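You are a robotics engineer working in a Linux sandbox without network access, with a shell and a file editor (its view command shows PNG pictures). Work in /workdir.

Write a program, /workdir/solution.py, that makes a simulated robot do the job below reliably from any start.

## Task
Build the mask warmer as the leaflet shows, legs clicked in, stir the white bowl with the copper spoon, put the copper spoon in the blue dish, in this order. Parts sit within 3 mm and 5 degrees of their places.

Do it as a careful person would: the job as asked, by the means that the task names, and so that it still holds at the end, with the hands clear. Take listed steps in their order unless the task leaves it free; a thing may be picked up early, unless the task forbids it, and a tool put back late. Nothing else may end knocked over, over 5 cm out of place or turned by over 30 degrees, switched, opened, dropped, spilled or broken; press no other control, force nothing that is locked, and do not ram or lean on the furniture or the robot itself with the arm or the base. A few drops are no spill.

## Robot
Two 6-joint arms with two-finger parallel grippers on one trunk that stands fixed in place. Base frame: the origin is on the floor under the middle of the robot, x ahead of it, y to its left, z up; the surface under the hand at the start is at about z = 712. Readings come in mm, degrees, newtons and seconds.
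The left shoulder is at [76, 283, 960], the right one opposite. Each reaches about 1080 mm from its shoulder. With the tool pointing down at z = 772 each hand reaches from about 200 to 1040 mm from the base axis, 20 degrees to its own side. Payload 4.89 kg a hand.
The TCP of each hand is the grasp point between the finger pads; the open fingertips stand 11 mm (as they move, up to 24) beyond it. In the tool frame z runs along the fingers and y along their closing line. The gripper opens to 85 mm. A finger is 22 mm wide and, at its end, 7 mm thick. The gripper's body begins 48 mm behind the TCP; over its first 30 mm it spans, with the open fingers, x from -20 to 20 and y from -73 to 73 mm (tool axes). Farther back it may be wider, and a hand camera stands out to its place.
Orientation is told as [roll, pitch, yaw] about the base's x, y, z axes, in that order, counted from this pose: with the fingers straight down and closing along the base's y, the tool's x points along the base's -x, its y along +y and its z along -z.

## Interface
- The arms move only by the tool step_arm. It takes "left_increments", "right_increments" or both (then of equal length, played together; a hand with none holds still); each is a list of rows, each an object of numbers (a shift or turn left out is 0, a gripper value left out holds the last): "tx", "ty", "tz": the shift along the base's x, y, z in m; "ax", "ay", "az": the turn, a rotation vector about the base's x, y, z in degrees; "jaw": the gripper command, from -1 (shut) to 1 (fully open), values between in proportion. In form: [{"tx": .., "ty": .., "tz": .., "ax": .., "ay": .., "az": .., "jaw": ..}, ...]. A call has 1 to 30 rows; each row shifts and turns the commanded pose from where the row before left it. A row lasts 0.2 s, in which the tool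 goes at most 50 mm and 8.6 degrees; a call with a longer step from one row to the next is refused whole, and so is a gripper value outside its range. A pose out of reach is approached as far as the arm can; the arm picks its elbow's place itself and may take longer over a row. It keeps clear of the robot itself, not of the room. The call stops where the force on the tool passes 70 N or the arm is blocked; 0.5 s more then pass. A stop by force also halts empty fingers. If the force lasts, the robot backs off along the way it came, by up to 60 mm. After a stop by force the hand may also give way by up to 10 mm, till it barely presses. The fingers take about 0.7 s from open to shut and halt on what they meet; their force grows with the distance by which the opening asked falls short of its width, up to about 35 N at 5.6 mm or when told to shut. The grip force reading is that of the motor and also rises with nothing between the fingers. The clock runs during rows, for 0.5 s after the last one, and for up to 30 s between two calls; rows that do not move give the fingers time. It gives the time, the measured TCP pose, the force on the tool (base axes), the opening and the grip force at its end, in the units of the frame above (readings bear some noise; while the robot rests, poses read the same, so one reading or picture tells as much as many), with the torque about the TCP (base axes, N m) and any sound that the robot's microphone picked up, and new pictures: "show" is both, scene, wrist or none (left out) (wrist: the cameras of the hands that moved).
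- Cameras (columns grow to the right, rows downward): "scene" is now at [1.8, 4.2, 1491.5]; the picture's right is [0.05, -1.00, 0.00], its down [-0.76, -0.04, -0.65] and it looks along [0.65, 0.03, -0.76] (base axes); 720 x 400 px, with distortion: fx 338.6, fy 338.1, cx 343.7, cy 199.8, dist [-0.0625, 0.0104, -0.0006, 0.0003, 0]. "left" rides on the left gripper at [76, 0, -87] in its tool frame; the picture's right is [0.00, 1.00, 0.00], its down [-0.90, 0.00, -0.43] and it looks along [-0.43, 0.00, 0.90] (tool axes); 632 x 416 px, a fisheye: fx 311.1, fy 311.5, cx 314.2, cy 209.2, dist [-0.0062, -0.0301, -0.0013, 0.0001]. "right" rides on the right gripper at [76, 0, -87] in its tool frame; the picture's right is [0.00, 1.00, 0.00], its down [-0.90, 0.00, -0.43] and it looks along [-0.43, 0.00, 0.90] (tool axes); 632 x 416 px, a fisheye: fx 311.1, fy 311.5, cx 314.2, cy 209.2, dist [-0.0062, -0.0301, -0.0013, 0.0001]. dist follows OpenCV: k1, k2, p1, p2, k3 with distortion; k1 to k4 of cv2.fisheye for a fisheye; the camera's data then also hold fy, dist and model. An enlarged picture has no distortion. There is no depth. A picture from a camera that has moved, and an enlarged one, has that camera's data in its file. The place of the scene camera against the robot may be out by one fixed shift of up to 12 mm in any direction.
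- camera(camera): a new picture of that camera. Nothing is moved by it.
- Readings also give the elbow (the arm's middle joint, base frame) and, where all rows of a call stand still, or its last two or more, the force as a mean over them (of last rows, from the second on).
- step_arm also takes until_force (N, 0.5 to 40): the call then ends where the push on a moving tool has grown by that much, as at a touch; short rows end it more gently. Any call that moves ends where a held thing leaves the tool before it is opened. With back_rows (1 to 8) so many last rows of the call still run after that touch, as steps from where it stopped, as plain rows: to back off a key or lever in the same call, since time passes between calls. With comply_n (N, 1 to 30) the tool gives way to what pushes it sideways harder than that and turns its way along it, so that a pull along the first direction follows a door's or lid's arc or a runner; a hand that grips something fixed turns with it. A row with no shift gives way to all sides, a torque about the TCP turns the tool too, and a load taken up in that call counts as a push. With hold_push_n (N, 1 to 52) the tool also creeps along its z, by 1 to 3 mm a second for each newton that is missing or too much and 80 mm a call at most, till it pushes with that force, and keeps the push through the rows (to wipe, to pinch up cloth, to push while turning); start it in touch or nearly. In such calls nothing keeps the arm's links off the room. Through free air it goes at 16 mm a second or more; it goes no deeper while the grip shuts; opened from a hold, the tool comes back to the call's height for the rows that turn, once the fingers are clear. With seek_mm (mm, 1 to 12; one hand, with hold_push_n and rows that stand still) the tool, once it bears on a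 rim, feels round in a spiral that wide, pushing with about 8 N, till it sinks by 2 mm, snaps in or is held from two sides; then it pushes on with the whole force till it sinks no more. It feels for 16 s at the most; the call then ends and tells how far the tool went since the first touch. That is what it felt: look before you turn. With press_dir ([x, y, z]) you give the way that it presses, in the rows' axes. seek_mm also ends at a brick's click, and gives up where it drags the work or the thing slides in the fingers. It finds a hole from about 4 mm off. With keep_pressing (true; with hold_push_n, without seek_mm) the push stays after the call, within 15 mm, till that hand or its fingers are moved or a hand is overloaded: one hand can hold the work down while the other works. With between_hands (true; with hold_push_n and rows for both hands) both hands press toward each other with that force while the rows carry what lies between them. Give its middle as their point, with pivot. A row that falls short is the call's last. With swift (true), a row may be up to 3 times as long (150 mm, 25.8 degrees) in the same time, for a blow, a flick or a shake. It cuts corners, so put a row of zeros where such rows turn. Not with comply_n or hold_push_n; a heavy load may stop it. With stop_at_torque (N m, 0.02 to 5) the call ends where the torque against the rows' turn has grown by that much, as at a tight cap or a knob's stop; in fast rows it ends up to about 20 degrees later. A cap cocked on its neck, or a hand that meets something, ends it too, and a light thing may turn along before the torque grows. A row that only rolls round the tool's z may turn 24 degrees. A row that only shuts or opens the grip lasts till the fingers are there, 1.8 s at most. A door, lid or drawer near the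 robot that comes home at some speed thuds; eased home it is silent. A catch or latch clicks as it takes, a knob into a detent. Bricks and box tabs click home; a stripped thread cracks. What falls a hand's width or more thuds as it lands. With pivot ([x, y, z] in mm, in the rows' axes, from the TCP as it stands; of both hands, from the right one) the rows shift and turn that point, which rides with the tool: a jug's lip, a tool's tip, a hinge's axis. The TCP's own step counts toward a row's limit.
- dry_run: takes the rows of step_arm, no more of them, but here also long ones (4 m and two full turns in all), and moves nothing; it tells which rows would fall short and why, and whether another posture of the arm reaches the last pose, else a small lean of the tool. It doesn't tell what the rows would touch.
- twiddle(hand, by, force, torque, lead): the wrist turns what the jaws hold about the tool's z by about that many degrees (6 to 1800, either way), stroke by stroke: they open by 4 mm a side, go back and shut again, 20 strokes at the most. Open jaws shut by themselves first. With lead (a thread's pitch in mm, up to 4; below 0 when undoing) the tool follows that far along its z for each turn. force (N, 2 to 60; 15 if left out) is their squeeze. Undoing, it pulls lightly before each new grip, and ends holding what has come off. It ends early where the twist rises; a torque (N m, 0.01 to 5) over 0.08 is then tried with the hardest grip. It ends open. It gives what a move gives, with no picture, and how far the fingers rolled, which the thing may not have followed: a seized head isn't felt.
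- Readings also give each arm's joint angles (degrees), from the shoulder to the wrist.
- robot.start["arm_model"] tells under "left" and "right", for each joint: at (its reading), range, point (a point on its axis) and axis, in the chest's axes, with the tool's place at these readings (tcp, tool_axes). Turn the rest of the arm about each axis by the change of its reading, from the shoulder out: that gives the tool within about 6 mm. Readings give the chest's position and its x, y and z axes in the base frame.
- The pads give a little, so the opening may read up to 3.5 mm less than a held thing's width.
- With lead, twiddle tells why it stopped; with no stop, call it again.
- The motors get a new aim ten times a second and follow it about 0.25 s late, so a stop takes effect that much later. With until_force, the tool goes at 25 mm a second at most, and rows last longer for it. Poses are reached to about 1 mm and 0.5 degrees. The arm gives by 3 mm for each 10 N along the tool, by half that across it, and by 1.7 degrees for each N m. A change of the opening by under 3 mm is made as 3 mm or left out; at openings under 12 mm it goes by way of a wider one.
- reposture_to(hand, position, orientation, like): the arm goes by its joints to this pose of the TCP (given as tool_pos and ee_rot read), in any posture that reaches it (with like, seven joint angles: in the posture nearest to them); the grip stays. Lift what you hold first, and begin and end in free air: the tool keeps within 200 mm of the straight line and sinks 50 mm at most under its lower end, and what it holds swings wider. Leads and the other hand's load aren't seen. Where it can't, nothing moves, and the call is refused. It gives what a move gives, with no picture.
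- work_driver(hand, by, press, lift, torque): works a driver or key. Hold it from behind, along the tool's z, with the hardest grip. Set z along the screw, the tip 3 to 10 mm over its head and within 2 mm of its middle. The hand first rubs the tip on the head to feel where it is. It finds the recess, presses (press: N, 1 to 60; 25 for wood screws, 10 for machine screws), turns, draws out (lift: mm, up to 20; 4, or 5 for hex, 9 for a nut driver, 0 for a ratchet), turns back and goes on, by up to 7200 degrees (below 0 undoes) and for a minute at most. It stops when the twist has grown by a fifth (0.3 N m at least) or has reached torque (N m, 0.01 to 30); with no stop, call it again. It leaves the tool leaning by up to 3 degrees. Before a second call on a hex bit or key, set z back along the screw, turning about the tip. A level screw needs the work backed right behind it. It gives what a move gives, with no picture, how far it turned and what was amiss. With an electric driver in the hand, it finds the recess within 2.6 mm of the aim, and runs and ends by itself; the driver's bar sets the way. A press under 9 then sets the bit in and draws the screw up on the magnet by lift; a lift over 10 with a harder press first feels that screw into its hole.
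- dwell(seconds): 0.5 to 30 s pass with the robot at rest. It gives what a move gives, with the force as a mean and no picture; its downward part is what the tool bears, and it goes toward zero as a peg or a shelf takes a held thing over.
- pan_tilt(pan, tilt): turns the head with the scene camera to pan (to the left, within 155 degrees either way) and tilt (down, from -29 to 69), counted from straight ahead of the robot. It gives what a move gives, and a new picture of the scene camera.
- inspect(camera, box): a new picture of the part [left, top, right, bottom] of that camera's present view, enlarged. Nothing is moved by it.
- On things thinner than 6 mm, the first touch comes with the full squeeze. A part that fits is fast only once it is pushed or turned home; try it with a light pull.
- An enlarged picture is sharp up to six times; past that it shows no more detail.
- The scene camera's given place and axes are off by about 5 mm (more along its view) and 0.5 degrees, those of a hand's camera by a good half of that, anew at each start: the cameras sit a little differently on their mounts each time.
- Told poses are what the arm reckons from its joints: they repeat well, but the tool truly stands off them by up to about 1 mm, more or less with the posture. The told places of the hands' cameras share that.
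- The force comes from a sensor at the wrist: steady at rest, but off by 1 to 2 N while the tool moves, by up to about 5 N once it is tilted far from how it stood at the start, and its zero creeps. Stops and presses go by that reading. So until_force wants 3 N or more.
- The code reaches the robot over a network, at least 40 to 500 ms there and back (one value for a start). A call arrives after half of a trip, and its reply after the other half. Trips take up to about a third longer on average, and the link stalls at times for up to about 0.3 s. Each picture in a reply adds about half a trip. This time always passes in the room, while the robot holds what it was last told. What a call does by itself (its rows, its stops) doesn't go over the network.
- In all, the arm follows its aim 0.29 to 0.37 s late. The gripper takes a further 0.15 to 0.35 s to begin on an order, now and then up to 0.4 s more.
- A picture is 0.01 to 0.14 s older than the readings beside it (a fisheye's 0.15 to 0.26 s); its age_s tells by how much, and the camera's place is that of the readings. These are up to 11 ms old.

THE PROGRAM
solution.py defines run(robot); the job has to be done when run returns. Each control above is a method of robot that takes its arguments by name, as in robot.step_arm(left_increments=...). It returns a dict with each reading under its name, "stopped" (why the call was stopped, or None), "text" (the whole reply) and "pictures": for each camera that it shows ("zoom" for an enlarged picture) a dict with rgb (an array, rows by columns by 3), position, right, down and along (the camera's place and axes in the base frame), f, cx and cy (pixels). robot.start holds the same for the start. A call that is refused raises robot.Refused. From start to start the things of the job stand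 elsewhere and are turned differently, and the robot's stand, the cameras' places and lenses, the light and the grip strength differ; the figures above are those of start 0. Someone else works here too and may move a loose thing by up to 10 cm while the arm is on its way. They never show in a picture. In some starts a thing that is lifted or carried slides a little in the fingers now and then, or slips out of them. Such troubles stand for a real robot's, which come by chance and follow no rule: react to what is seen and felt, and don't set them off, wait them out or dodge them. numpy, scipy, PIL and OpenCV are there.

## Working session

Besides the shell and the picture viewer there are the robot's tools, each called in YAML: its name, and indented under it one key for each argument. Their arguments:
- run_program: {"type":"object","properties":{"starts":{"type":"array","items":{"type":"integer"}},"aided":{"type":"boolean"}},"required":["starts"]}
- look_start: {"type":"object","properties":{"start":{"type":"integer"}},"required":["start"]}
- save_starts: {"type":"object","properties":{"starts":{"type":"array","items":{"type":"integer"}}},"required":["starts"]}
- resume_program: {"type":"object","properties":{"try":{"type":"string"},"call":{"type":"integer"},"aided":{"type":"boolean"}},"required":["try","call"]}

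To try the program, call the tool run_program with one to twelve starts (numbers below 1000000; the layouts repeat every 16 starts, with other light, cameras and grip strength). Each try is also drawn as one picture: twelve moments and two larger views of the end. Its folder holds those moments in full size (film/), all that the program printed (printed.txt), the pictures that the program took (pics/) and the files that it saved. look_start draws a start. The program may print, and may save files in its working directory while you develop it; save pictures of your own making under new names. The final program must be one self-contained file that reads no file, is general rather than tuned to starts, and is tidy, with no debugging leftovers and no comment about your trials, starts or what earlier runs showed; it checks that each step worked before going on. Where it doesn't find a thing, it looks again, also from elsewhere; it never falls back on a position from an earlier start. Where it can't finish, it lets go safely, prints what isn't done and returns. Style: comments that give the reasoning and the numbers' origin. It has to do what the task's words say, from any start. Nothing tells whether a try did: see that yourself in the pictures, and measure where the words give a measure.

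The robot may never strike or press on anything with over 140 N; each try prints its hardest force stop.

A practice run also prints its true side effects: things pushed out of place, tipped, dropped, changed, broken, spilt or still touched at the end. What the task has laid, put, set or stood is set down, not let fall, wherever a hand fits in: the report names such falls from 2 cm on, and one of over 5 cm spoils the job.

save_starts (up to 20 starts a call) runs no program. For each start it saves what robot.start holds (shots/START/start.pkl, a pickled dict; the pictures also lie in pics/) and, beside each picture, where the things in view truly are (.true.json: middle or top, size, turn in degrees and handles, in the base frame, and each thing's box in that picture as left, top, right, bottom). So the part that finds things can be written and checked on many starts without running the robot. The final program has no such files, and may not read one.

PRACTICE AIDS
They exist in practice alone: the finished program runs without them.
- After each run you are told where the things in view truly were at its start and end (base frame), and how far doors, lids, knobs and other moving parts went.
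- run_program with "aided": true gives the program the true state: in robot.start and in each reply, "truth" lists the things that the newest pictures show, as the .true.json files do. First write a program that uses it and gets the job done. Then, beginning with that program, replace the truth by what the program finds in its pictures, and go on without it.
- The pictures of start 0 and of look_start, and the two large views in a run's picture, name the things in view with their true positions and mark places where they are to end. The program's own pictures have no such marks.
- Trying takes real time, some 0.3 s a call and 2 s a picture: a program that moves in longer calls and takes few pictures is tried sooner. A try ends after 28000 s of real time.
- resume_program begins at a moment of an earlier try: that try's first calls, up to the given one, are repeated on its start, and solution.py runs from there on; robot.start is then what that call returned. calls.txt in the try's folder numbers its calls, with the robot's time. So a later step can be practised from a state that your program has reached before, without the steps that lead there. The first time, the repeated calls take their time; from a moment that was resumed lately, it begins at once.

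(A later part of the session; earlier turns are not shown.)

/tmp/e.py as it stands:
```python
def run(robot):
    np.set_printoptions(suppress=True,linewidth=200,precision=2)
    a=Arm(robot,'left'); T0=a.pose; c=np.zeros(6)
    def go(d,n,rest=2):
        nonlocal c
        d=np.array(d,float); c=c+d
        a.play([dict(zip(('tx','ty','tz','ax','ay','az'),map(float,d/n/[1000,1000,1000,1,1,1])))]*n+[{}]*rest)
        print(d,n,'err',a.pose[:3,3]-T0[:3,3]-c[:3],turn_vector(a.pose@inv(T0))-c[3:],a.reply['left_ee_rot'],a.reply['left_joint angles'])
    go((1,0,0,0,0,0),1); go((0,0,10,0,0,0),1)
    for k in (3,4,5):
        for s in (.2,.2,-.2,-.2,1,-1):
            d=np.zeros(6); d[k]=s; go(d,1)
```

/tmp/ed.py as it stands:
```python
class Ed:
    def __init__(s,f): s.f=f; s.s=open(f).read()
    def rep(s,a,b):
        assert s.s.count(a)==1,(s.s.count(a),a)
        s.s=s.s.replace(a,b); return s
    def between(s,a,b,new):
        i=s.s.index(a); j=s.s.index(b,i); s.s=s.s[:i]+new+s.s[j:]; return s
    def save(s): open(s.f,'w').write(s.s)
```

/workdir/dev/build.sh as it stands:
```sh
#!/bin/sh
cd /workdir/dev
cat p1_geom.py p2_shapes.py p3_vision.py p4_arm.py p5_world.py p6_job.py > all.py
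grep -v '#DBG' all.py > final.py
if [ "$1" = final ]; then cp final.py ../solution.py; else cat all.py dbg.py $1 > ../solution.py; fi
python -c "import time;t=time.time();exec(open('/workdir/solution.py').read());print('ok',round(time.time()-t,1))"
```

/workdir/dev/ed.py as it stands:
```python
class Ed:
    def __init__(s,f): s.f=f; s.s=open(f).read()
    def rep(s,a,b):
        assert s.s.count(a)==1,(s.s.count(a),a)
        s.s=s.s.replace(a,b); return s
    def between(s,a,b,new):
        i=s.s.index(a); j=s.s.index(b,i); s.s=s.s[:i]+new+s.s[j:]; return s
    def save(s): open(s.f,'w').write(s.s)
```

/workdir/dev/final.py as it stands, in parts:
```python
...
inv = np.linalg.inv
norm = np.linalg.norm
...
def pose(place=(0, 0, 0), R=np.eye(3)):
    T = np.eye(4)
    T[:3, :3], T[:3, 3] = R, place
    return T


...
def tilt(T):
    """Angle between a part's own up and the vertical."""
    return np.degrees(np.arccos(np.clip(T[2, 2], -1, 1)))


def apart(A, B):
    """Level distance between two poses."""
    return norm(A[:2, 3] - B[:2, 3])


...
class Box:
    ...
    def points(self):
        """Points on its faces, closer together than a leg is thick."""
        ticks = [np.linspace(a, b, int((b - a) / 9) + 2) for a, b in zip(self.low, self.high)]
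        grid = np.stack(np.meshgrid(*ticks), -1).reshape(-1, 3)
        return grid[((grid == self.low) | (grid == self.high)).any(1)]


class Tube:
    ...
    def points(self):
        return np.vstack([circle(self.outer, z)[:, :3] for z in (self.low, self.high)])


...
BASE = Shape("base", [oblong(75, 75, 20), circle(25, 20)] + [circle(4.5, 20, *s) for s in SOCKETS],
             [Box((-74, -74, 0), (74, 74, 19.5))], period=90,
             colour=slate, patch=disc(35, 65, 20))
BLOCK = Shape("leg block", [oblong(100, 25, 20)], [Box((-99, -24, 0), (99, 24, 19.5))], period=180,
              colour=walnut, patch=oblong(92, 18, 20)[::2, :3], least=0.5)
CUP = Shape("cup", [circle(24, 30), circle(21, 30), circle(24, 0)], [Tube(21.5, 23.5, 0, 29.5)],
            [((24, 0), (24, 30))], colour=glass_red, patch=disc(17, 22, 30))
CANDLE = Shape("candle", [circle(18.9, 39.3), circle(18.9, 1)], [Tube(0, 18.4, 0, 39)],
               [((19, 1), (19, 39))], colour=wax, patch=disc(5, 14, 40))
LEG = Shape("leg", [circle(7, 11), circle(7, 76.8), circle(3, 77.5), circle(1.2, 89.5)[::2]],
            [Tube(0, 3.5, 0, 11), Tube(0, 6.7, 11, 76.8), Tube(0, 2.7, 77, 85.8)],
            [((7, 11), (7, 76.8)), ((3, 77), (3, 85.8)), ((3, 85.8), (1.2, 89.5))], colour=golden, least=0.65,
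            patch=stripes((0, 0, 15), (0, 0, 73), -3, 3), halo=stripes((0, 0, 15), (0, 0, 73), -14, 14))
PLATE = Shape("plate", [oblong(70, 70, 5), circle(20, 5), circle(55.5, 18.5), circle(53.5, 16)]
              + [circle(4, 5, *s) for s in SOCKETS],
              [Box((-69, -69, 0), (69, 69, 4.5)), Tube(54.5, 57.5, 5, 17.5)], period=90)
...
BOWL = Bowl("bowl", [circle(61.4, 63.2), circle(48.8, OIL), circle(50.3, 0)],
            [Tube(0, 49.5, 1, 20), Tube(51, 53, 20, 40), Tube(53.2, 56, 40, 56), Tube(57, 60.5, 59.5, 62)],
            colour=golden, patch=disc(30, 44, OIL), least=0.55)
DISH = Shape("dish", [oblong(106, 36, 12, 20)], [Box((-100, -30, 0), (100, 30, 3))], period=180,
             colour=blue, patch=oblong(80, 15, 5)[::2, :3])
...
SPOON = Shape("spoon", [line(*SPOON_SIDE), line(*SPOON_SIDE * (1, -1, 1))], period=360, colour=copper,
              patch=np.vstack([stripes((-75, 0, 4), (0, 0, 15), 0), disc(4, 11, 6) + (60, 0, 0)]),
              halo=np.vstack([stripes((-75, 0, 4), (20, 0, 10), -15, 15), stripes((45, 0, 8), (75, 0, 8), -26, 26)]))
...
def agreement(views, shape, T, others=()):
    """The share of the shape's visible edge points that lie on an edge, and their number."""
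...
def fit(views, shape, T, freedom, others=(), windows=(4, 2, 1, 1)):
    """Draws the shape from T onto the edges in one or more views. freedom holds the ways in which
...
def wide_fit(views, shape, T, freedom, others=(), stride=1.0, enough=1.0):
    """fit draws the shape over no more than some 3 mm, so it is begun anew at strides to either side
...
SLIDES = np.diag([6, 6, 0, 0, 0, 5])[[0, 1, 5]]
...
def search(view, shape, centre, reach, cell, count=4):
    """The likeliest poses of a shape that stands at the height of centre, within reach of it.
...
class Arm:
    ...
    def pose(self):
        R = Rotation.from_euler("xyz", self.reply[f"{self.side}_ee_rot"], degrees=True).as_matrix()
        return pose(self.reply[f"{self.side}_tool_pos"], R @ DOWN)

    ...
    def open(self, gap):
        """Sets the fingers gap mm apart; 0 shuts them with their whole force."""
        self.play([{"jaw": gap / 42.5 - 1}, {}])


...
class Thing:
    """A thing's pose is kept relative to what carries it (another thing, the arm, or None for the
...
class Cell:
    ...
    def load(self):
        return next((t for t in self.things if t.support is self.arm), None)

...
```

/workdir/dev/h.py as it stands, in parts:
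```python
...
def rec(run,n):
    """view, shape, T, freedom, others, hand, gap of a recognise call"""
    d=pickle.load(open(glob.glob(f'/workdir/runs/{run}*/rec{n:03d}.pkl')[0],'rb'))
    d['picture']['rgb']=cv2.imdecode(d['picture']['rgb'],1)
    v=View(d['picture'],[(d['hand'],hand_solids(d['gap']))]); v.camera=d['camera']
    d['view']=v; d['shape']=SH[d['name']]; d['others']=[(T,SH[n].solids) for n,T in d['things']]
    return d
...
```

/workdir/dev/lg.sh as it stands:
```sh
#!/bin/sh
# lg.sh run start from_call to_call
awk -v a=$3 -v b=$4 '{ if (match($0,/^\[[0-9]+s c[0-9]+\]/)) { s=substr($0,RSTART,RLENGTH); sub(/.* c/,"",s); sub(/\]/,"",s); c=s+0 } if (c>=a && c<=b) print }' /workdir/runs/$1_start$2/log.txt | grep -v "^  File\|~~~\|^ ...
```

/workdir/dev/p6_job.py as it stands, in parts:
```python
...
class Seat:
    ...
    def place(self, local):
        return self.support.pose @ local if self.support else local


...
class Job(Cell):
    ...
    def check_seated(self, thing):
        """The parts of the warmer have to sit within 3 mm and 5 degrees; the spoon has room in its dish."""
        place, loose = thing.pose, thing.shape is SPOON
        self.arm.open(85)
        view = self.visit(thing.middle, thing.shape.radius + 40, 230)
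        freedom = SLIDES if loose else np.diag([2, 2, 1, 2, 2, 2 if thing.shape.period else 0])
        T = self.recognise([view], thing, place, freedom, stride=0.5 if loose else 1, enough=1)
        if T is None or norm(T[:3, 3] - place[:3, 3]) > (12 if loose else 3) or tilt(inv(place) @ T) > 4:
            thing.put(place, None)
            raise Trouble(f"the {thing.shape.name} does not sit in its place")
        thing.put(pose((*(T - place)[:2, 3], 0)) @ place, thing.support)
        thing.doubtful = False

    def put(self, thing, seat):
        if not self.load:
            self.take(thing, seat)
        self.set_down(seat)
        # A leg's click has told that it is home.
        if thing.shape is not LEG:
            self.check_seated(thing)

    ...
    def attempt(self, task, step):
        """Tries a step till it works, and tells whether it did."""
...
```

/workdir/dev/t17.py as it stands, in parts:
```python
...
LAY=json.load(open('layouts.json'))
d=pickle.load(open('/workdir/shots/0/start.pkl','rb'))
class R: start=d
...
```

View /tmp/a.png

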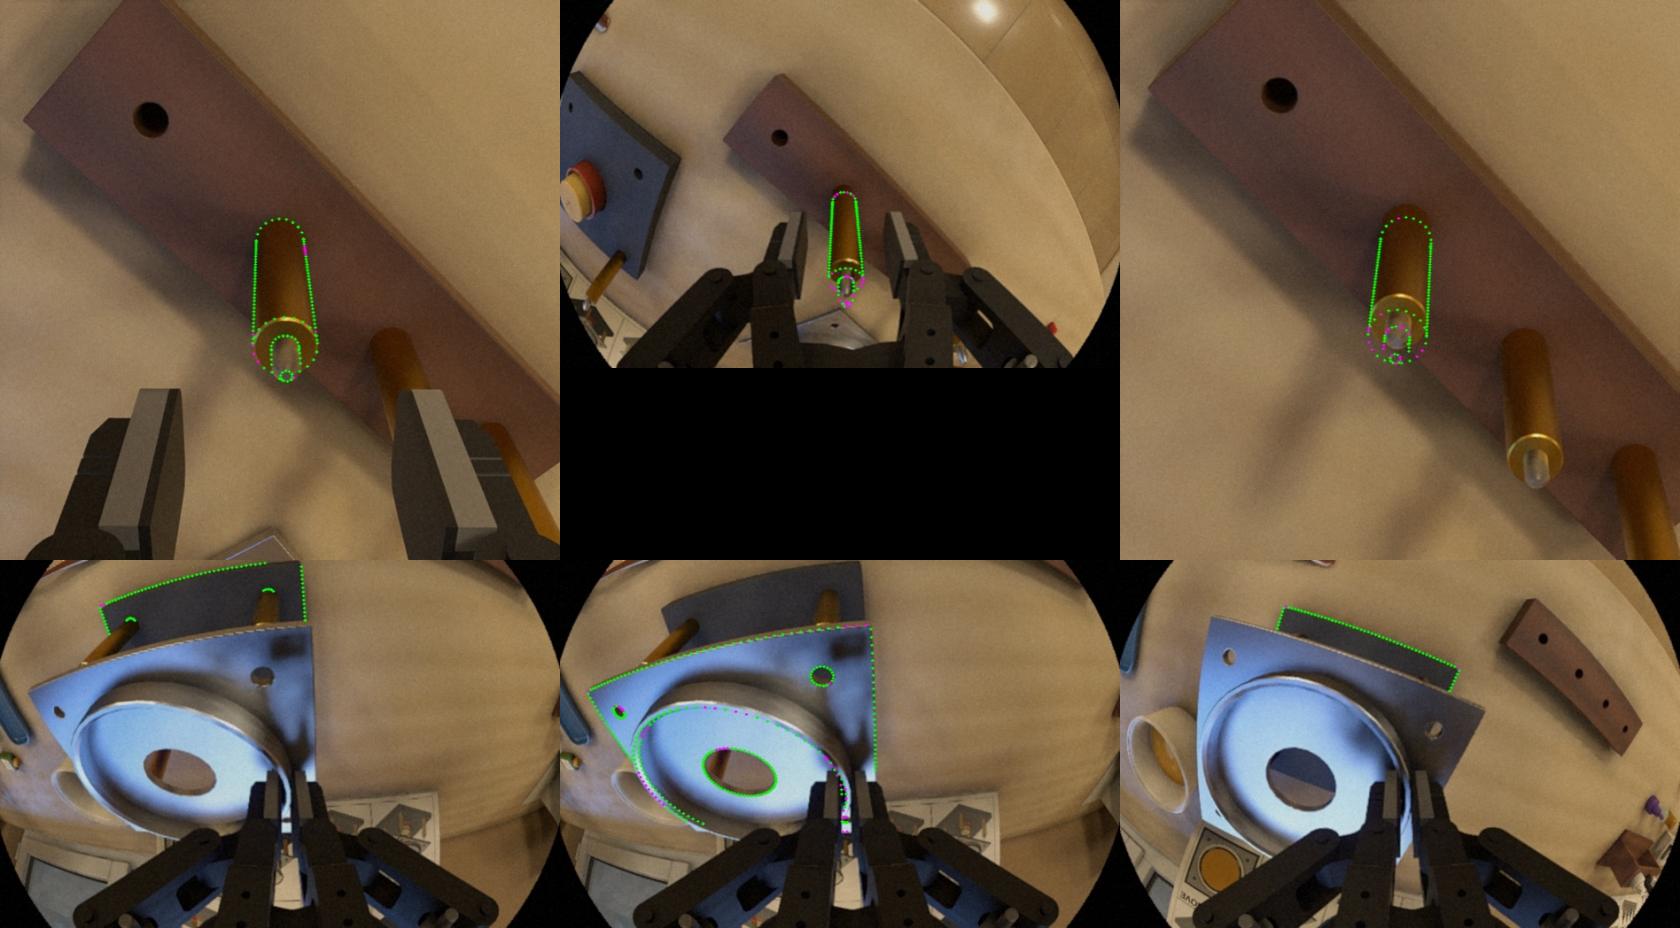

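```bash
cd /workdir/dev; cat > s1.py <<'EOF'
import re,glob,collections,numpy as np,sys
D=collections.defaultdict(list)
for f in sorted(glob.glob('/workdir/runs/04[78]_start*/log.txt')):
    L=open(f).read().split('\n')
    for i,l in enumerate(L):
        if '] bring [' in l:
            m=re.search(r'confirm (.*?) ok .* d=\[(.*?)\] .*ag=(.*?)/(\d+)',L[i+1]); n=re.search(r'check_load (\w+)',L[i+2])
            if m and n: D[(m[1],n[1])].append((*map(float,m[2].split()[:2]),float(m[3]),int(m[4])))
for k,v in D.items():
    v=np.array(v); print(k,len(v),'mean',v.mean(0).round(2),'sd',v.std(0).round(2),'max',np.hypot(v[:,0],v[:,1]).max().round(1),'count',v[:,3].min(),v[:,3].max())
    if k[1] in('plate','bowl'): print(v.tolist())
EOF
python s1.py; grep -h "check_seated plate" ../runs/04[78]_start*/log.txt | sed 's/  */ /g' | cut -c1-150; grep -h -A3 "check_load plate" ../runs/04[78]_start*/log.txt | grep "creep" | sed 's/array//g; s/  */ /g' | cut -c1-150
```

```text
('base', 'cup') 11 mean [ 5.7000e-01 -5.0000e-02  8.4000e-01  2.4973e+02] sd [ 0.39  0.3   0.07 12.34] max 1.4 count 232.0 272.0
('cup', 'candle') 11 mean [-9.0000e-02  7.0000e-02  9.7000e-01  1.0118e+02] sd [0.21 0.26 0.02 0.94] max 0.5 count 100.0 103.0
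('base', 'leg') 44 mean [-2.2000e-01 -6.0000e-02  9.1000e-01  2.1191e+02] sd [ 0.59  0.44  0.05 45.25] max 1.8 count 127.0 278.0
('base', 'plate') 12 mean [-0.27  0.53  0.97 78.  ] sd [ 0.84  0.84  0.03 17.9 ] max 2.9 count 60.0 108.0
[[-0.2, -0.4, 1.0, 62.0], [0.6, 0.1, 0.99, 76.0], [-0.3, 0.3, 1.0, 60.0], [-0.7, 0.6, 0.96, 68.0], [-1.7, 2.3, 0.97, 79.0], [1.0, -0.5, 0.97, 64.0], [0.7, 1.7, 0.92, 107.0], [-0.1, -0.2, 0.96, 76.0], [-1.5, 0.5, 0.99, 67.0], [-1.0, -0.1, 1.0, 62.0], [-0.7, 0.7, 1.0, 107.0], [0.6, 1.4, 0.92, 108.0]]
('plate', 'bowl') 11 mean [-1.60e-01 -3.90e-01  8.00e-01  1.94e+02] sd [0.48 0.41 0.06 4.55] max 1.2 count 186.0 203.0
[[-0.6, -0.7, 0.7, 193.0], [0.4, -0.6, 0.83, 196.0], [-0.3, -0.2, 0.76, 186.0], [-0.8, -0.5, 0.77, 191.0], [0.4, -0.4, 0.89, 194.0], [-0.6, -0.5, 0.83, 200.0], [0.6, -0.3, 0.81, 190.0], [0.3, -0.0, 0.87, 203.0], [-0.6, -0.4, 0.77, 192.0], [-0.2, -1.2, 0.74, 197.0], [-0.4, 0.5, 0.86, 192.0]]
('dish', 'spoon') 11 mean [ 0.73 -0.34  0.91 91.64] sd [1.66 0.93 0.07 7.19] max 5.3 count 78.0 103.0
[468s c218] #62 check_seated plate ok (625.6,-5.2,798.1 y44.5 t1.1) d=[-0.2 0.1 0.5] r=[-1.1 -0.2 -0.5] ag=0.77/491 col=1.00
[561s c269] #75 check_seated plate ok (768.7,-74.9,797.7 y44.3 t0.6) d=[-0.4 0.9 -0.3] r=[-0.6 0.1 -0.7] ag=0.87/487 col=1.00
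[556s c220] #62 check_seated plate ok (695.0,-5.0,798.4 y44.6 t0.9) d=[-0.8 -0.1 0.3] r=[-0.9 0.2 -0.3] ag=0.86/480 col=1.00
[432s c193] #54 check_seated plate ok (697.9,-144.5,798.8 y45.1 t1.1) d=[0.9 0.7 0.4] r=[-0.9 -0.7 -0.1] ag=0.77/495 col=1.00
[487s c208] #60 check_seated plate ok (768.6,-3.8,799.3 y-44.1 t1.1) d=[ 3. -1.7 0.5] r=[-1.1 0.2 1. ] ag=0.86/486 col=1.00
[560s c241] #71 check_seated plate ok (767.6,-1.9,799.0 y46.1 t0.8) d=[ 0. -0.4 0.2] r=[-0.8 0.2 -0.1] ag=0.88/496 col=1.00
[438s c193] #55 check_seated plate ok (769.6,68.0,797.9 y-45.2 t0.8) d=[1.2 0.4 0. ] r=[-0.7 -0.1 -0.3] ag=0.89/494 col=1.00
[499s c222] #62 check_seated plate ok (766.5,-75.5,798.3 y45.3 t1.0) d=[-1.1 0.4 -0. ] r=[-0.9 0.5 -0. ] ag=0.92/489 col=1.00
[500s c237] #69 check_seated plate ok (802.3,-40.0,798.7 y44.4 t1.0) d=[-0. -0.7 0.4] r=[-1. 0. -0.3] ag=0.91/495 col=1.00
[422s c189] #54 check_seated plate ok (695.0,-5.1,797.9 y44.6 t1.4) d=[-0.1 -0. 0.5] r=[-1.4 -0.2 -0.7] ag=0.81/493 col=1.00
[454s c191] #54 check_seated plate ok (766.7,-4.1,798.7 y-45.2 t0.9) d=[0.2 1.1 0.6] r=[-0.9 -0.3 -0.5] ag=0.80/494 col=1.00
[423s c190] #54 check_seated plate ok (802.0,30.8,798.9 y44.9 t1.0) d=[-0. -1. 0.1] r=[-0.9 0.2 -0.2] ag=0.92/495 col=1.00
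[460s c213] creep (True, ([-0.7, -0.3, 4.9]), [0.3, -0.1, -1.7], '(625.7,-5.3,799.6 y45.3 t0.1)')
[553s c264] creep (True, ([ 0.2, -0.2, 3. ]), [-0.7, 0.7, -0.8], '(769.3,-75.4,798.0 y44.6 t0.2)')
[547s c215] creep (True, ([0.6, 0. , 5.1]), [0.4, 0.5, -2.2], '(696.8,-4.8,800.2 y45.1 t0.0)')
[423s c188] creep (True, ([ 0.8, -0.3, 2.9]), [-0.9, -0.9, -2.3], '(697.5,-145.6,798.4 y45.3 t0.1)')
[454s c199] creep (True, ([ 0.7, -0.4, 8.8]), [0.9, 0.1, -3.5], '(767.1,-2.4,804.4 y-45.2 t0.2)')
[551s c236] creep (True, ([ 0.7, -0.6, 2.9]), [0.8, -0.3, -2.6], '(768.1,-2.1,798.9 y46.3 t0.2)')
[418s c186] creep (True, ([ 0.5, -0.6, 12.5]), [0.6, -1.1, -3.1], '(768.6,67.2,807.4 y-44.8 t0.1)')
[490s c217] creep (True, ([-0.2, 0. , 3.1]), [1.9, -1.1, -0.8], '(767.4,-75.7,798.5 y45.4 t0.2)')
[491s c232] creep (True, ([ 0.2, -0.8, 3.7]), [0.4, -0.4, -1.0], '(802.6,-39.9,799.1 y44.6 t0.4)')
[414s c184] creep (True, ([ 0.4, -0.1, 4.6]), [0.1, 0.7, -3.0], '(695.1,-5.1,799.1 y45.4 t0.3)')
[444s c186] creep (True, ([-0.3, 0.4, 5.7]), [-0.1, 0.0, -1.9], '(766.7,-4.3,800.8 y-44.7 t0.4)')
[414s c185] creep (True, ([ 0.1, -0.3, 2.9]), [0.4, -0.1, -1.9], '(802.2,31.7,798.7 y45.3 t0.1)')
```

```bash
cd /workdir/dev; cat > s2.py <<'EOF'
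import re,glob,numpy as np
TR={37:(626.3,-4.3),45:(767.7,-74.7),55:(696.7,-4.3),58:(697,-145.5),59:(768.5,-3.2),60:(767.5,67.2),61:(766.5,-75),62:(803,-39.7),63:(695.3,-4),64:(767.5,-4.5),65:(800.8,31.3)}
for f in sorted(glob.glob('/workdir/runs/04[78]_start*/log.txt')):
    L=open(f).read().split('\n'); s=int(re.search(r'start(\d+)',f)[1])
    for i,l in enumerate(L):
        if '] bring [' in l and 'check_load plate' in L[i+2]:
            m=re.search(r'ok \((.*?),(.*?),.* d=\[(.*?)\] .*ag=(.*?)/(\d+)',L[i+1]); new=np.array([float(m[1]),float(m[2])]); old=new-np.array(m[3].split()[:2],float)
            print(s,'old',(old-TR[s]).round(1),'new',(new-TR[s]).round(1),m[5],l.split('bring')[1]); break
EOF
python s2.py; grep -h -B1 -A8 "check_load plate" ../runs/048_start60/log.txt | sed 's/array//g; s/  */ /g' | cut -c1-170 | tail -14
```

```text
37 old [-0.3 -0.7] new [-0.5 -1.1] 62  [-31. 622.   9.]
45 old [ 0.7 -1.2] new [ 1.3 -1.1] 76  [-22. 691.  -8.]
55 old [-0.6 -0.9] new [-0.9 -0.6] 60  [-28. 678.   6.]
58 old [ 0.7 -0.3] new [0.  0.3] 68  [-29. 733.   6.]
59 old [-1.2 -1.1] new [-2.9  1.2] 79  [-15. 657. -35.]
60 old [ 0.2 -1.3] new [0.9 0.4] 107  [-12. 681. -40.]
61 old [ 1.2 -0.7] new [ 1.1 -0.9] 76  [-22. 689.  -6.]
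62 old [ 0.8 -0.2] new [-0.7  0.3] 67  [-21. 706.  37.]
63 old [ 0.7 -1. ] new [-0.3 -1.1] 62  [-28. 677.   7.]
64 old [-0.3 -1.4] new [-1.  -0.7] 107  [-17. 716. -34.]
65 old [ 0.7 -0.9] new [1.3 0.5] 108  [-20. 635. -16.]
[410s c182] #52 confirm base ok (768.4,67.6,711.9 y45.1 t0.0) d=[0.7 1.7 0. ] r=[0. 0. 0.1] ag=0.92/107 col=0.67
[410s c183] #53 check_load plate ok (768.5,65.3,825.8 y-45.4 t0.4) d=[ 0.7 -0.3 -0.2] r=[ 0.1 -0.4 -0.2] ag=0.93/296 col=1.00
 in hand plate [ 0.7 -0.3 -0.2] [-0.4 -0.2 0.3] w 4.9 slide 0.9
[416s c185] line_up [-0.4 0.3 17.3]
[418s c186] creep (True, ([ 0.5, -0.6, 12.5]), [0.6, -1.1, -3.1], '(768.6,67.2,807.4 y-44.8 t0.1)')
[418s c187] #54 check_load plate ok (768.1,67.2,807.5 y-44.8 t0.1) d=[-0.5 -0. 0.2] r=[-0. 0.1 0. ] ag=0.94/295 col=1.00
 in hand plate [-0.5 -0. 0.2] [ 0.1 0. -0. ] w 4.9 slide 0.5
[428s c188] [811.6, 103.7, 828.9] w 4.9 g 31.8 F [-0.1, -1.1, 0.5] ['the left tool went since the first touch: [2.2, -0.4, -0.2]', 'stopped in row 6 (left hand): it sank 
[428s c188] ease_off ([811.6, 103.7, 828.9], [-0.1, -1.1, 0.5])
[438s c193] #55 check_seated plate ok (769.6,68.0,797.9 y-45.2 t0.8) d=[1.2 0.4 0. ] r=[-0.7 -0.1 -0.3] ag=0.89/494 col=1.00
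[445s c196] #56 spot bowl ok (685.6,-109.0,711.9 y0.8 t0.0) d=[-0.4 0.4 0. ] r=[0. 0. 0.8] ag=0.99/183 col=0.33
[445s c196] pick ('bowl', '(685.6,-109.0,711.9 y-0.0 t0.0)', ([-39., 708., -6.]), [[0.16, 0.16, -0.97], [-41.66, -41.66, 64.56]], 'camx', np.float64(-0.7))
[453s c199] #57 confirm bowl ok (685.9,-110.0,711.9 y-0.5 t0.0) d=[ 0.4 -1. 0. ] r=[ 0. 0. -0.5] ag=0.97/150 col=0.58
[458s c201] creep (False, ([ 0.2, -0.2, -0.3]), [0.6, -0.3, 0.1], '')
```

```bash
cd /workdir/dev; cat > t18.py <<'EOF'
exec(open('h.py').read())
import re
from multiprocessing import Pool
jobs=[]
for f in sorted(glob.glob('/workdir/runs/04[78]_start*/log.txt')):
    run=f.split('/')[3]
    for m in re.finditer(r'#(\d+) confirm (.*?) (ok|NO)',open(f).read()): jobs.append((run,int(m[1]),m[2],m[3]))
def one(j):
    d=rec(j[0],j[1]); v=[d['view']]; sh=d['shape']; o=d['others']
    t=time.time(); A=wide_fit(v,sh,d['T'],SLIDES,o,0.3,0.8); ta=time.time()-t
    t=time.time(); B=wide_fit(v,sh,d['T'],SLIDES,o,0.3,1); tb=time.time()-t
    N=fit(v,sh,d['T'],SLIDES,o,(2,1,1))
    return j,[(round(apart(X,d['T']),1),round(agreement(v,sh,X,o)[0],2)) for X in (A,B,N)],apart(A,B),apart(A,N),ta,tb
if __name__=='__main__':
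    with Pool(2) as p: R=p.map(one,jobs)
    print(len(R),'time',np.sum([r[4] for r in R]),np.sum([r[5] for r in R]))
    for r in R:
        if r[2]>0.7 or r[3]>0.7: print(r[0],[tuple(map(float,x)) for x in r[1]],round(r[2],1),round(r[3],1))
EOF
python t18.py
```

```text
390 time 33.50960922241211 162.0631446838379
('047_start45', 80, 'plate', 'ok') [(1.2, 0.82), (1.2, 0.82), (0.3, 0.74)] 0.0 0.9
('047_start45', 100, 'spoon', 'ok') [(0.7, 0.84), (0.7, 0.9), (0.5, 0.86)] 1.2 0.2
('047_start45', 122, 'spoon', 'ok') [(3.8, 0.84), (3.8, 0.84), (2.8, 0.85)] 0.0 1.1
('047_start45', 125, 'dish', 'ok') [(1.6, 0.92), (1.6, 0.92), (0.7, 0.73)] 0.0 1.2
('048_start58', 6, 'cup', 'ok') [(2.3, 0.95), (2.3, 0.95), (0.5, 0.5)] 0.0 1.8
('048_start58', 36, 'leg', 'ok') [(1.7, 0.73), (1.7, 0.73), (1.1, 0.74)] 0.0 0.7
('048_start58', 43, 'leg', 'ok') [(2.1, 0.82), (2.1, 0.82), (0.2, 0.46)] 0.0 2.2
('048_start58', 70, 'dish', 'ok') [(2.3, 0.86), (2.3, 0.86), (1.7, 0.81)] 0.0 1.4
('048_start59', 33, 'leg', 'ok') [(1.4, 0.85), (4.9, 0.93), (0.4, 0.55)] 4.1 1.2
('048_start59', 34, 'leg', 'ok') [(4.0, 0.92), (4.0, 0.92), (0.3, 0.57)] 0.0 3.9
('048_start59', 41, 'leg', 'ok') [(1.8, 0.92), (1.8, 0.92), (0.4, 0.71)] 0.0 1.5
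('048_start59', 48, 'leg', 'ok') [(1.8, 0.89), (1.8, 0.89), (0.3, 0.68)] 0.0 1.5
('048_start59', 57, 'base', 'ok') [(2.9, 0.97), (2.9, 0.97), (1.0, 0.88)] 0.0 1.9
('048_start59', 81, 'spoon', 'ok') [(1.7, 0.79), (1.7, 0.79), (0.7, 0.69)] 0.0 1.1
('048_start59', 87, 'dish', 'ok') [(1.7, 1.0), (1.7, 1.0), (0.9, 0.7)] 0.0 2.2
('048_start60', 46, 'base', 'ok') [(1.5, 0.93), (1.5, 0.93), (0.3, 0.94)] 0.0 1.7
('048_start61', 6, 'cup', 'ok') [(2.2, 0.98), (2.2, 0.98), (1.0, 0.5)] 0.0 1.1
('048_start61', 51, 'leg', 'ok') [(2.2, 0.95), (2.2, 0.95), (1.0, 0.65)] 0.0 1.6
('048_start61', 57, 'plate', 'ok') [(2.0, 0.95), (2.0, 0.95), (1.2, 0.73)] 0.0 0.8
('048_start61', 64, 'bowl', 'ok') [(2.1, 0.82), (2.1, 0.82), (0.9, 0.42)] 0.0 1.1
('048_start61', 67, 'plate', 'ok') [(0.8, 0.79), (0.8, 0.79), (0.5, 0.72)] 0.0 1.3
('048_start61', 88, 'spoon', 'ok') [(1.2, 0.78), (1.2, 0.78), (0.1, 0.69)] 0.0 1.3
('048_start61', 94, 'dish', 'ok') [(5.3, 0.88), (5.3, 0.88), (1.9, 0.66)] 0.0 4.0
('048_start62', 96, 'spoon', 'ok') [(1.7, 0.8), (1.7, 0.8), (0.5, 0.73)] 0.0 1.2
('048_start62', 101, 'dish', 'ok') [(1.4, 0.79), (1.4, 0.79), (0.9, 0.68)] 0.0 1.8
('048_start63', 70, 'dish', 'ok') [(0.8, 0.93), (4.9, 1.0), (0.7, 0.93)] 4.3 0.0
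('048_start64', 57, 'bowl', 'ok') [(1.5, 0.59), (1.5, 0.59), (0.4, 0.52)] 0.0 1.3
('048_start64', 70, 'dish', 'ok') [(1.8, 0.79), (1.8, 0.79), (1.2, 0.58)] 0.0 2.2
('048_start65', 21, 'leg', 'ok') [(1.8, 0.96), (1.8, 0.96), (0.1, 0.6)] 0.0 1.9
('048_start65', 46, 'base', 'ok') [(1.8, 0.9), (0.3, 0.99), (0.3, 0.95)] 1.7 1.8
('048_start65', 52, 'base', 'ok') [(1.5, 0.9), (3.1, 0.96), (1.5, 0.9)] 2.2 0.0
('048_start65', 70, 'dish', 'ok') [(0.5, 0.83), (2.9, 0.87), (0.8, 0.68)] 2.6 0.7
```

```bash
cd /workdir/dev; cat e.py; echo ------; cat st.py; echo ------; cat probe_stir.py; ./lg.sh 046 45 255 300 170; grep -h "calibrate\|feel_table" ../runs/046_start45/log.txt; sed -n 283,292p ../runs/046_start45/calls.txt | cut -c1-200
```

```text
def run(robot):
    import io,contextlib
    np.set_printoptions(suppress=True,precision=1)
    job=Job(robot); arm=job.arm; out=[]
    with contextlib.redirect_stdout(io.StringIO()):
        job.survey(); base,cup,candle,_,plate,bowl,spoon,dish,*legs=job.things; job.measure(base)
        for x,w,off,sq in ((-30,10,1.2,0),(-30,10,1.2,8.5),(5,5.5,1.2,0),(14,4.5,1.2,0),(22,4,1.2,0),(-55,12,1.2,0),(14,4.5,-1.2,0)):
            job.locate(spoon); grip=pinch((x,off,0),0,(0,-24),w,6)
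            arm.open(18); job.travel(raised(spoon.pose@grip,30)); job.confirm(spoon); goal=spoon.pose@grip
            arm.move(raised(goal,30)); arm.lower(raised(goal,4),4,7); arm.lower(raised(goal,-4),1.5,3.5); arm.open(sq)
            job.origin=Thing(SPOON,spoon.pose); spoon.put(spoon.pose,arm); spoon.local[1,3]=0; L=spoon.local.copy(); arm.move(raised(arm.pose,30),6); row=[x,off,sq,arm.reply['left_grip_force']]
            for k in range(5):
                try: job.check_load(); row.append((turn_vector(inv(L)@spoon.local).round().tolist(),arm.gap))
                except Trouble: row.append(('?',arm.gap))
                if k<4: arm.reply=robot.dwell(seconds=30)
            out.append(row); job.put_back()
    for r in out: print(str(r).replace('.0,',',').replace('.0]',']'))
------
import re,glob,collections,sys,numpy as np
D=collections.defaultdict(list)
for f in glob.glob(f'/workdir/runs/{sys.argv[1]}_*/log.txt'):
    for l in open(f):
        m=re.search(r'#(\d+) (\w+) ([a-z ]+?) (ok|NO) .*ag=([\d.]+)/(\d+) col=([\d.]+)',l)
        if m and m[4]=='ok': D[m[2],m[3]].append((float(m[5]),int(m[6]),float(m[7]),f.split('start')[1][:-8]+'#'+m[1]))
for k in sorted(D):
    v=sorted(D[k]); print(k,len(v),'med',np.median([x[0] for x in v]),np.median([x[1] for x in v]),'low',' '.join(f'{a}/{b}/{c}@{d}' for a,b,c,d in v[:4]))
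------

def run(robot):
    np.set_printoptions(suppress=True,precision=1,linewidth=200)
    a=Arm(robot,'left'); middle=a.pose
    V=np.array(VPOSE); V=pose(V[:3,3],Rotation.from_matrix(V[:3,:3]).as_matrix())
    def measure():
        a.move(raised(middle,75),20); a.move(V)
        v=View(robot.camera(camera='left')['pictures']['left']); c=np.array(CEN)
        x,y=v.project(c).astype(int).tolist(); view=View(robot.inspect(camera='left',box=[x-75,y-75,x+75,y+75])['pictures']['zoom'])
        ticks = np.arange(-40.0, 41); grid = np.stack([*np.meshgrid(ticks, ticks), np.zeros((81, 81))], -1)
        pale = sample(view.logs, view.project(c + grid)) @ np.float32([-1, 0, 1])
        drops = cv2.morphologyEx(pale, cv2.MORPH_TOPHAT, cv2.getStructuringElement(cv2.MORPH_ELLIPSE, (21, 21)))[norm(grid, axis=2) < 28]
        a.move(raised(middle,75)); a.move(middle,10)
        return round(float(np.mean(drops>.25)),3),round(float(drops.mean()),3),a.gap
    print(measure())
    for dx,dy,dz,R,rounds in CONDS:
        M=pose((dx,dy,dz))@middle
        done=np.arange(1,rounds*12+1)/12; radii=R*np.clip(2*np.minimum(done,rounds-done),0,1)
        a.follow([pose(turn(360*n*UP)@(r,0,0))@M for r,n in zip(radii,done)])
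        print((dx,dy,dz,R,rounds),measure())
[548s c257] #73 spot dish ok (497.9,-287.5,711.9 y128.7 t0.0) d=[-1.4 -1.2 0. ] r=[ 0. 0. -1.6] ag=0.91/184 col=0.16
[552s c260] #74 spot dish ok (497.0,-286.1,711.9 y128.7 t0.0) d=[-0.9 -2.8 0. ] r=[ 0. 0. -3.1] ag=0.87/183 col=0.10
 ranked spoon 1 [(0.55, '(688.2,96.6,711.9 y157.3 t0.0)'), (0.52, '(687.5,96.1,713.9 y157.5 t5.7)'), (0.48, '(683.8,97.1,749.4 y156.3 t173.5)')]
[572s c265] #75 seek spoon ok (687.6,95.8,711.9 y156.4 t0.0) d=[-0.6 -0.8 0. ] r=[ 0. 0. -0.9] ag=0.77/259 col=0.43
[572s c265] #76 seek spoon ok (687.0,95.2,713.2 y156.6 t5.6) d=[-0.5 -0.8 -0.7] r=[ 0.4 0.7 -0.9] ag=0.90/260 col=0.47
[572s c265] #77 seek spoon NO (683.9,97.1,749.4 y156.4 t173.5) d=[0.2 0. 0. ] r=[-0. 0. 0.1] ag=0.45/260 col=0.41
[572s c265] #78 seek spoon NO (688.1,96.5,729.4 y156.6 t173.5) d=[-0. -0.5 0. ] r=[-0. 0. -0.3] ag=0.48/259 col=0.55
[572s c265] #79 seek spoon ok (687.9,96.9,730.0 y157.0 t176.4) d=[0.1 0.9 0.8] r=[-4.7 9.8 -0. ] ag=0.63/260 col=0.63
[572s c265] #80 seek spoon NO (684.1,97.2,731.9 y157.0 t0.0) d=[-0.2 0.5 0. ] r=[ 0. 0. -0.1] ag=0.37/250 col=0.47
 ranked spoon 2 [(0.74, '(687.0,95.2,713.2 y156.6 t5.6)'), (0.7, '(687.6,95.8,711.9 y156.4 t0.0)'), (0.5, '(687.9,96.9,730.0 y157.0 t176.4)')]
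[572s c265] seek ('spoon', '(687.0,95.2,713.2 y156.6 t5.6)')
[572s c265] pick ('spoon', '(687.0,95.2,713.2 y156.6 t5.6)', ([-14., 733., 169.]), [[0.31, 0.09, -0.95], [-55.66, -1.57, 27.81]], 'camx', np.float64(-1.0))
[596s c270] #81 confirm spoon ok (687.6,95.2,713.2 y156.5 t5.6) d=[ 0.6 -0. 0. ] r=[ 0. -0. -0.1] ag=0.84/116 col=0.90
[600s c272] creep (False, ([-0.2, 0.1, -0.5]), [1.7, 0.1, 0.2], '')
[602s c273] creep (True, ([-0.2, 0. , 4.6]), [1.4, -0.4, 1.5], '')
[602s c274] #82 confirm spoon ok (688.6,95.3,713.2 y155.9 t5.6) d=[1. 0.1 0. ] r=[-0. 0. -0.6] ag=0.73/97 col=0.64
[605s c275] [740.4, 76.8, 740.7] w 12.0 g 36.4 F [1.8, -0.7, 0.3] []
[607s c277] #83 check_load spoon ok (688.4,94.7,743.8 y156.1 t5.8) d=[-0.2 -0.1 0.3] r=[-0.1 0.2 0.2] ag=0.70/87 col=0.72
 in hand spoon [-0.2 -0.1 0.3] [-0.2 -0.1 -0.2] w 12.0 slide 0.2
[620s c280] #84 confirm bowl ok (769.5,-74.9,802.9 y-33.3 t0.0) d=[0.2 0.2 0. ] r=[ 0. 0. -2.8] ag=0.84/258 col=0.84
 specks before 0.271 [1.3 0.2]
[620s c282] #85 check_load spoon ok (771.6,-157.1,968.2 y-27.4 t14.7) d=[-0.9 -1. -0. ] r=[ 0.1 1.2 -0.3] ag=0.69/83 col=0.07
 in hand spoon [-0.9 -1. -0. ] [0.4 1.1 0.3] w 12.0 slide 1.2
[633s c285] creep (False, ([-0.1, -0.4, -0.5]), [-1.2, -0.9, -2.4], '(764.7,-92.2,898.4 y75.1 t82.1)')
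[643s c287] [780.5, -63.4, 956.9] w 0.0 g 29.7 F [-1.8, -1.2, -3.3] ['stopped in row 14 (left hand): the held thing left the tool; the commanded pose is now the measured 
[643s c287] TROUBLE stopped in row 14 (left hand): the held thing left the tool; the commanded pose is now the measured one
Trouble (stir the bowl): stopped in row 14 (left hand): the held thing left the tool; the commanded pose is now the measured one
[644s c288] [780.5, -63.3, 957.0] w 0.0 g 30.1 F [-1.5, -1.3, -2.9] []
[656s c293] #86 spot dish ok (498.7,-287.6,711.9 y128.6 t0.0) d=[5.9 1.3 0. ] r=[0. 0. 1.4] ag=0.90/184 col=0.33
[661s c296] #87 spot dish ok (497.8,-287.1,711.9 y128.7 t0.0) d=[-0.9 -2.3 0. ] r=[ 0. 0. -1.6] ag=0.90/184 col=0.13
 ranked spoon 1 [(0.34, '(808.0,-131.0,824.4 y80.8 t173.5)'), (0.31, '(806.3,-134.3,826.5 y82.5 t175.6)'), (0.3, '(804.2,-135.0,806.9 y86.1 t0.0)')]
[49s c15] feel_table 711.9
[55s c17] #2 calibrate base ok (767.2,-75.2,707.6 y45.0 t0.1) d=[-0.5 -0.8 -4.3] r=[-0.   0.1 -0.8] ag=0.80/355 col=1.00
[61s c19] #3 calibrate base ok (769.0,-75.3,707.9 y45.0 t0.2) d=[ 0.3 -0.1 -4. ] r=[-0.2 -0.   0.8] ag=0.82/355 col=1.00
[67s c21] #4 calibrate base ok (768.8,-73.4,707.9 y45.0 t0.2) d=[-0.2  1.9 -4. ] r=[ 0.1 -0.2 -0.8] ag=0.83/355 col=0.99
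[67s c21] calibrate (array([ 1.1,  0.2, -4. , -0.1,  0.1, -0. ]), '(768.1,-74.4,711.9 y45.0 t0.0)')
283 627.6 s step_arm
284 628.6 s step_arm
285 633.4 s step_arm
286 639.4 s step_arm
287 642.8 s step_arm
288 644.0 s step_arm
289 645.4 s step_arm
290 647.5 s step_arm
291 654.4 s step_arm
292 656.5 s step_arm
```

```bash
cd /workdir/dev; cat > mkstage.py <<'EOF'
# mkstage.py run recN table "mount" first_step "extra code"
exec(open('h.py').read())
run,n,table,mount,first,extra=sys.argv[1:7]
d=rec(run,int(n)); items=[(a,T.round(4).tolist()) for a,T in d['things']]+[(d['name'],d['F'].round(4).tolist())]
s0=pickle.load(open('/workdir/shots/0/start.pkl','rb'))
open('stage.py','w').write(f'''

def _run(robot):
    robot.start=dict(robot.start,pictures=dict(left=robot.camera(camera="left")["pictures"]["left"],scene=robot.camera(camera="scene")["pictures"]["scene"]))
    job=Job(robot); job.table={table}; job.mount_error=np.array({mount}); job.calibrated=True
    items={items}
    def get(shape): return [Thing(shape,pose(np.array(T)[:3,3],Rotation.from_matrix(np.array(T)[:3,:3]).as_matrix())) for a,T in items if a==shape.name]
    job.things=sum([get(s) for s in (BASE, BLOCK, DISH, BOWL, PLATE, CUP, CANDLE, SPOON, LEG)],[])
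    base, block, dish, bowl, plate, cup, candle, spoon, *legs = job.things
    job.ground=[t.points[:,:2] for t in job.things]
    for t,s in [(cup,base),(candle,cup),(plate,base),(bowl,plate)]:
        if apart(t.pose,s.pose)<8: t.put(t.pose,s)
    for t in legs: t.put(t.pose,base if apart(t.pose,base.pose)<80 else block)
    {extra}
    steps=job.steps()[{first}:]
    while steps and job.attempt(*steps[0]): steps.pop(0)
    job.attempt("take the hand away", job.withdraw)
    print("Not done: " + "; ".join(task for task, _ in steps) + "." if steps else "The job is done.")
''')
EOF
python - <<'EOF'
import sys; sys.path.insert(0,'/workdir/dev')
from ed import Ed
Ed('/workdir/dev/p6_job.py').rep('''        """The parts of the warmer have to sit within 3 mm and 5 degrees; the spoon has room in its dish."""
''','''        """The parts of the warmer have to sit within 3 mm and 5 degrees. The spoon has room in its dish,
        and a plate that lies low and level is on its pins, even if they were reckoned a little off."""
''').rep('''        if T is None or norm(T[:3, 3] - place[:3, 3]) > (12 if loose else 3) or tilt(inv(place) @ T) > 4:
''','''        room = {SPOON: 12, PLATE: 5}.get(thing.shape, 3)
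        if T is None or norm(T[:3, 3] - place[:3, 3]) > room or tilt(inv(place) @ T) > 4:
''').save()
EOF
python mkstage.py 046_start45 85 711.9 "[1.1,0.2,-4.,-0.1,0.1,0]" 10 "job.hold=HOLDS[SPOON]; job.origin=(flat(687,95,711.9,156),None); spoon.put(flat(765,-92,711.9),None); spoon.doubtful=True; job.recover()" && ./build.sh stage.py
```

```text
ok 0.4
```

resume_program:
  try: "046_start45"
  call: 288

```text
start 45: the program ran to its end; ended at 889 s after 74 calls; force stops 0; side effects: none; picture: runs/049_start45/film.png
truly, at the start (base frame, mm): red candle cup middle [586.0, -27.0, 727.0], turned -84.0 degrees; beeswax candle middle [579.0, -226.0, 732.0], turned -135.0 degrees; warming plate middle [957.0, 68.0, 721.0], turned -103.0 degrees; white bowl middle [702.0, -263.0, 744.0], turned -30.0 degrees; brass leg middle [871.0, 288.0, 765.0], turned -25.0 degrees; brass leg middle [850.0, 243.0, 765.0], turned -25.0 degrees; brass leg middle [828.0, 198.0, 765.0], turned -25.0 degrees; brass leg middle [807.0, 153.0, 765.0], turned -25.0 degrees; copper spoon middle [684.0, 79.0, 720.0], turned 176.0 degrees; blue dish top [495.0, -288.0, 715.0], turned -51.0 degrees; blue dish middle [495.0, -288.0, 719.0], turned -51.0 degrees; wrapped shea bar middle [446.0, -404.0, 722.0], turned -127.0 degrees; flat oil bottle middle [512.0, -460.0, 721.0], turned -55.0 degrees; honey tin middle [383.0, -347.0, 722.0], turned -135.0 degrees; leg block middle [839.0, 220.0, 722.0], turned -115.0 degrees; pink gift box inner wall middle [366.0, -491.0, 713.0], turned to 0.0 degrees (shut 90.0, open 0.0)
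truly, at the end (base frame, mm): red candle cup middle [767.0, -75.0, 734.0], turned -84.0 degrees; beeswax candle middle [766.0, -74.0, 743.0], turned -120.0 degrees; warming plate middle [768.0, -75.0, 807.0], turned -136.0 degrees; white bowl middle [768.0, -75.0, 835.0], turned -60.0 degrees; brass leg middle [694.0, -75.0, 766.0], turned -59.0 degrees; brass leg middle [768.0, -1.0, 766.0], turned -39.0 degrees; brass leg middle [768.0, -148.0, 766.0], turned -46.0 degrees; brass leg middle [841.0, -75.0, 766.0], turned -45.0 degrees; copper spoon middle [493.0, -290.0, 724.0], turned -53.0 degrees; blue dish top [495.0, -288.0, 715.0], turned -51.0 degrees; pink gift box left side middle [339.0, -675.0, 713.0], turned to 0.0 degrees (shut 90.0, open 0.0); pink gift box middle [260.0, -597.0, 713.0], turned 135.0 degrees; pink gift box left front ear middle [407.0, -606.0, 713.0], turned to -0.0 degrees (shut 90.0, open 0.0); pink gift box front wall middle [328.0, -529.0, 713.0], turned to -0.0 degrees (shut 90.0, open 0.0)
truly, parts that move: pink gift box inner wall turns from 90 (shut) to 0 (open) degrees: 0 at the start, 0 to 0 on the way, 0 at the end; pink gift box left side turns from 90 (shut) to 0 (open) degrees: 0 at the start, 0 to 0 on the way, 0 at the end; pink gift box left front ear turns from 90 (shut) to 0 (open) degrees: -0 at the start, -0 to -0 on the way, -0 at the end; pink gift box front wall turns from 90 (shut) to 0 (open) degrees: -0 at the start, -0 to -0 on the way, -0 at the end; pink gift box right front ear turns from 90 (shut) to 0 (open) degrees: -0 at the start, -0 to -0 on the way, -0 at the end; pink gift box wall top turns from 90 (shut) to 0 (open) degrees: -0 at the start, -0 to -0 on the way, -0 at the end
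cpu 49 [] | The job is done.
```

```bash
cd /workdir/dev; ./lg.sh 049 45 0 300 170 | grep -v "borne_out" | head -60
```

```text
[657s c7] #1 spot dish ok (496.8,-285.5,711.9 y128.7 t0.0) d=[-0.2 -0.8 0. ] r=[ 0. 0. -1.6] ag=0.87/184 col=0.29
[661s c10] #2 spot dish ok (495.3,-288.9,711.9 y128.4 t0.0) d=[1.3 0.8 0. ] r=[0. 0. 1.1] ag=0.88/184 col=0.29
 ranked spoon 1 [(0.0, '(760.7,-130.9,711.9 y146.4 t0.0)'), (0.0, '(760.7,-130.9,729.4 y146.4 t173.5)'), (0.0, '(727.5,-135.9,711.9 y-44.4 t0.0)')]
 ranked spoon 1 [(0.53, '(847.8,-167.2,731.9 y89.5 t0.0)'), (0.49, '(850.9,-167.0,730.9 y86.9 t7.3)'), (0.48, '(845.4,-137.8,731.9 y94.9 t0.0)')]
 ranked spoon 1 []
 ranked spoon 1 [(0.73, '(775.2,-118.2,846.9 y77.4 t30.0)'), (0.62, '(775.2,-118.1,846.7 y77.6 t29.9)'), (0.58, '(851.7,-84.5,749.4 y77.8 t173.5)')]
 ranked spoon 1 [(0.62, '(777.0,-117.1,851.5 y71.3 t34.1)'), (0.59, '(777.8,-118.1,846.9 y73.7 t30.0)')]
 ranked spoon 2 [(0.64, '(775.4,-116.0,846.9 y77.0 t30.0)'), (0.53, '(773.7,-117.2,849.8 y77.4 t30.2)')]
[738s c26] seek ('spoon', '(775.4,-116.0,846.9 y77.0 t30.0)')
[738s c26] pick ('spoon', '(775.4,-116.0,846.9 y77.0 t30.0)', ([-26., 763., 106.]), [[0.21, -0.09, -0.97], [-53.81, 1.59, 27.37]], 'camx', np.float64(-1.0))
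[749s c29] #21 confirm spoon ok (776.3,-116.9,846.9 y73.4 t30.0) d=[ 0.8 -0.9 0. ] r=[ 0. -0. -3.6] ag=0.88/100 col=0.62
[754s c31] creep (False, ([ 0. , 0.2, -0. ]), [-0.7, -0.2, 0.1], '')
[756s c32] creep (False, ([0.4, 0.1, 0.3]), [0.2, -0.7, 0.1], '')
[756s c33] #22 confirm spoon ok (776.9,-118.3,846.9 y74.7 t30.0) d=[ 0.6 -1.4 0. ] r=[0. 0. 1.3] ag=0.82/93 col=1.00
[758s c34] [765.7, -147.9, 894.0] w 11.6 g 36.8 F [-0.3, -0.5, 0.1] []
[761s c36] #23 check_load spoon ok (776.5,-117.8,877.4 y74.3 t29.2) d=[0.9 0.2 0.7] r=[ 0.7 -0.5 -0.3] ag=0.80/83 col=1.00
 in hand spoon [0.9 0.2 0.7] [ 0.2 -0.8 0.4] w 11.6 slide 0.5
[768s c38] #24 confirm bowl ok (768.8,-74.6,802.9 y-34.4 t0.0) d=[-0.7 0.3 0. ] r=[ 0. 0. -3.9] ag=0.83/184 col=0.98
 specks before 0.267 [1. 0.8]
[768s c40] #25 check_load spoon ok (774.6,-154.8,977.3 y-25.2 t6.8) d=[ 0.3 -0.2 -0.5] r=[-0.1 -0.4 -0.1] ag=0.75/81 col=0.04
 in hand spoon [ 0.3 -0.2 -0.5] [-0.1 -0.4 0.1] w 11.6 slide 0.9
[781s c43] creep (False, ([-0.3, 0.6, 0.6]), [-2.9, -1.7, -2.6], '(763.8,-90.7,899.4 y74.2 t81.9)')
[852s c57] #26 confirm bowl ok (769.3,-74.8,802.9 y-31.9 t0.0) d=[ 0.5 -0.1 0. ] r=[ 0. 0. -1.4] ag=0.93/180 col=0.96
 specks after 0.0 w 11.6 [1.3 0.4]
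[852s c59] bring [-47. 624. -4.]
[860s c61] #27 confirm dish ok (494.3,-289.9,711.9 y128.3 t0.0) d=[-0.9 -1. 0. ] r=[ 0. 0. -0.] ag=0.97/76 col=0.80
[860s c62] #28 check_load spoon ok (495.8,-288.9,741.4 y-51.7 t1.8) d=[ 0.6 -0.4 4.8] r=[-1.5 -1.4 -0.2] ag=0.66/61 col=0.16
 in hand spoon [ 0.6 -0.4 4.8] [-0.1 -2. 0.4] w 11.6 slide 3.2
[862s c63] line_up [ 0.1 0.3 17.3]
[864s c64] creep (True, ([ 0.1, -0.3, 7.3]), [0.2, -0.1, 1.3], '(494.5,-289.9,719.7 y-51.8 t0.5)')
[872s c69] #29 check_seated spoon ok (493.6,-290.3,715.4 y-53.1 t0.0) d=[-0.8 -0.4 0. ] r=[ 0. 0. -1.4] ag=0.88/130 col=0.53
[879s c72] #30 check_seated bowl ok (769.2,-74.4,802.3 y-30.5 t0.4) d=[-0.1 0.3 -0.6] r=[ 0.4 -0. -0. ] ag=0.95/176 col=0.66
The job is done.
```

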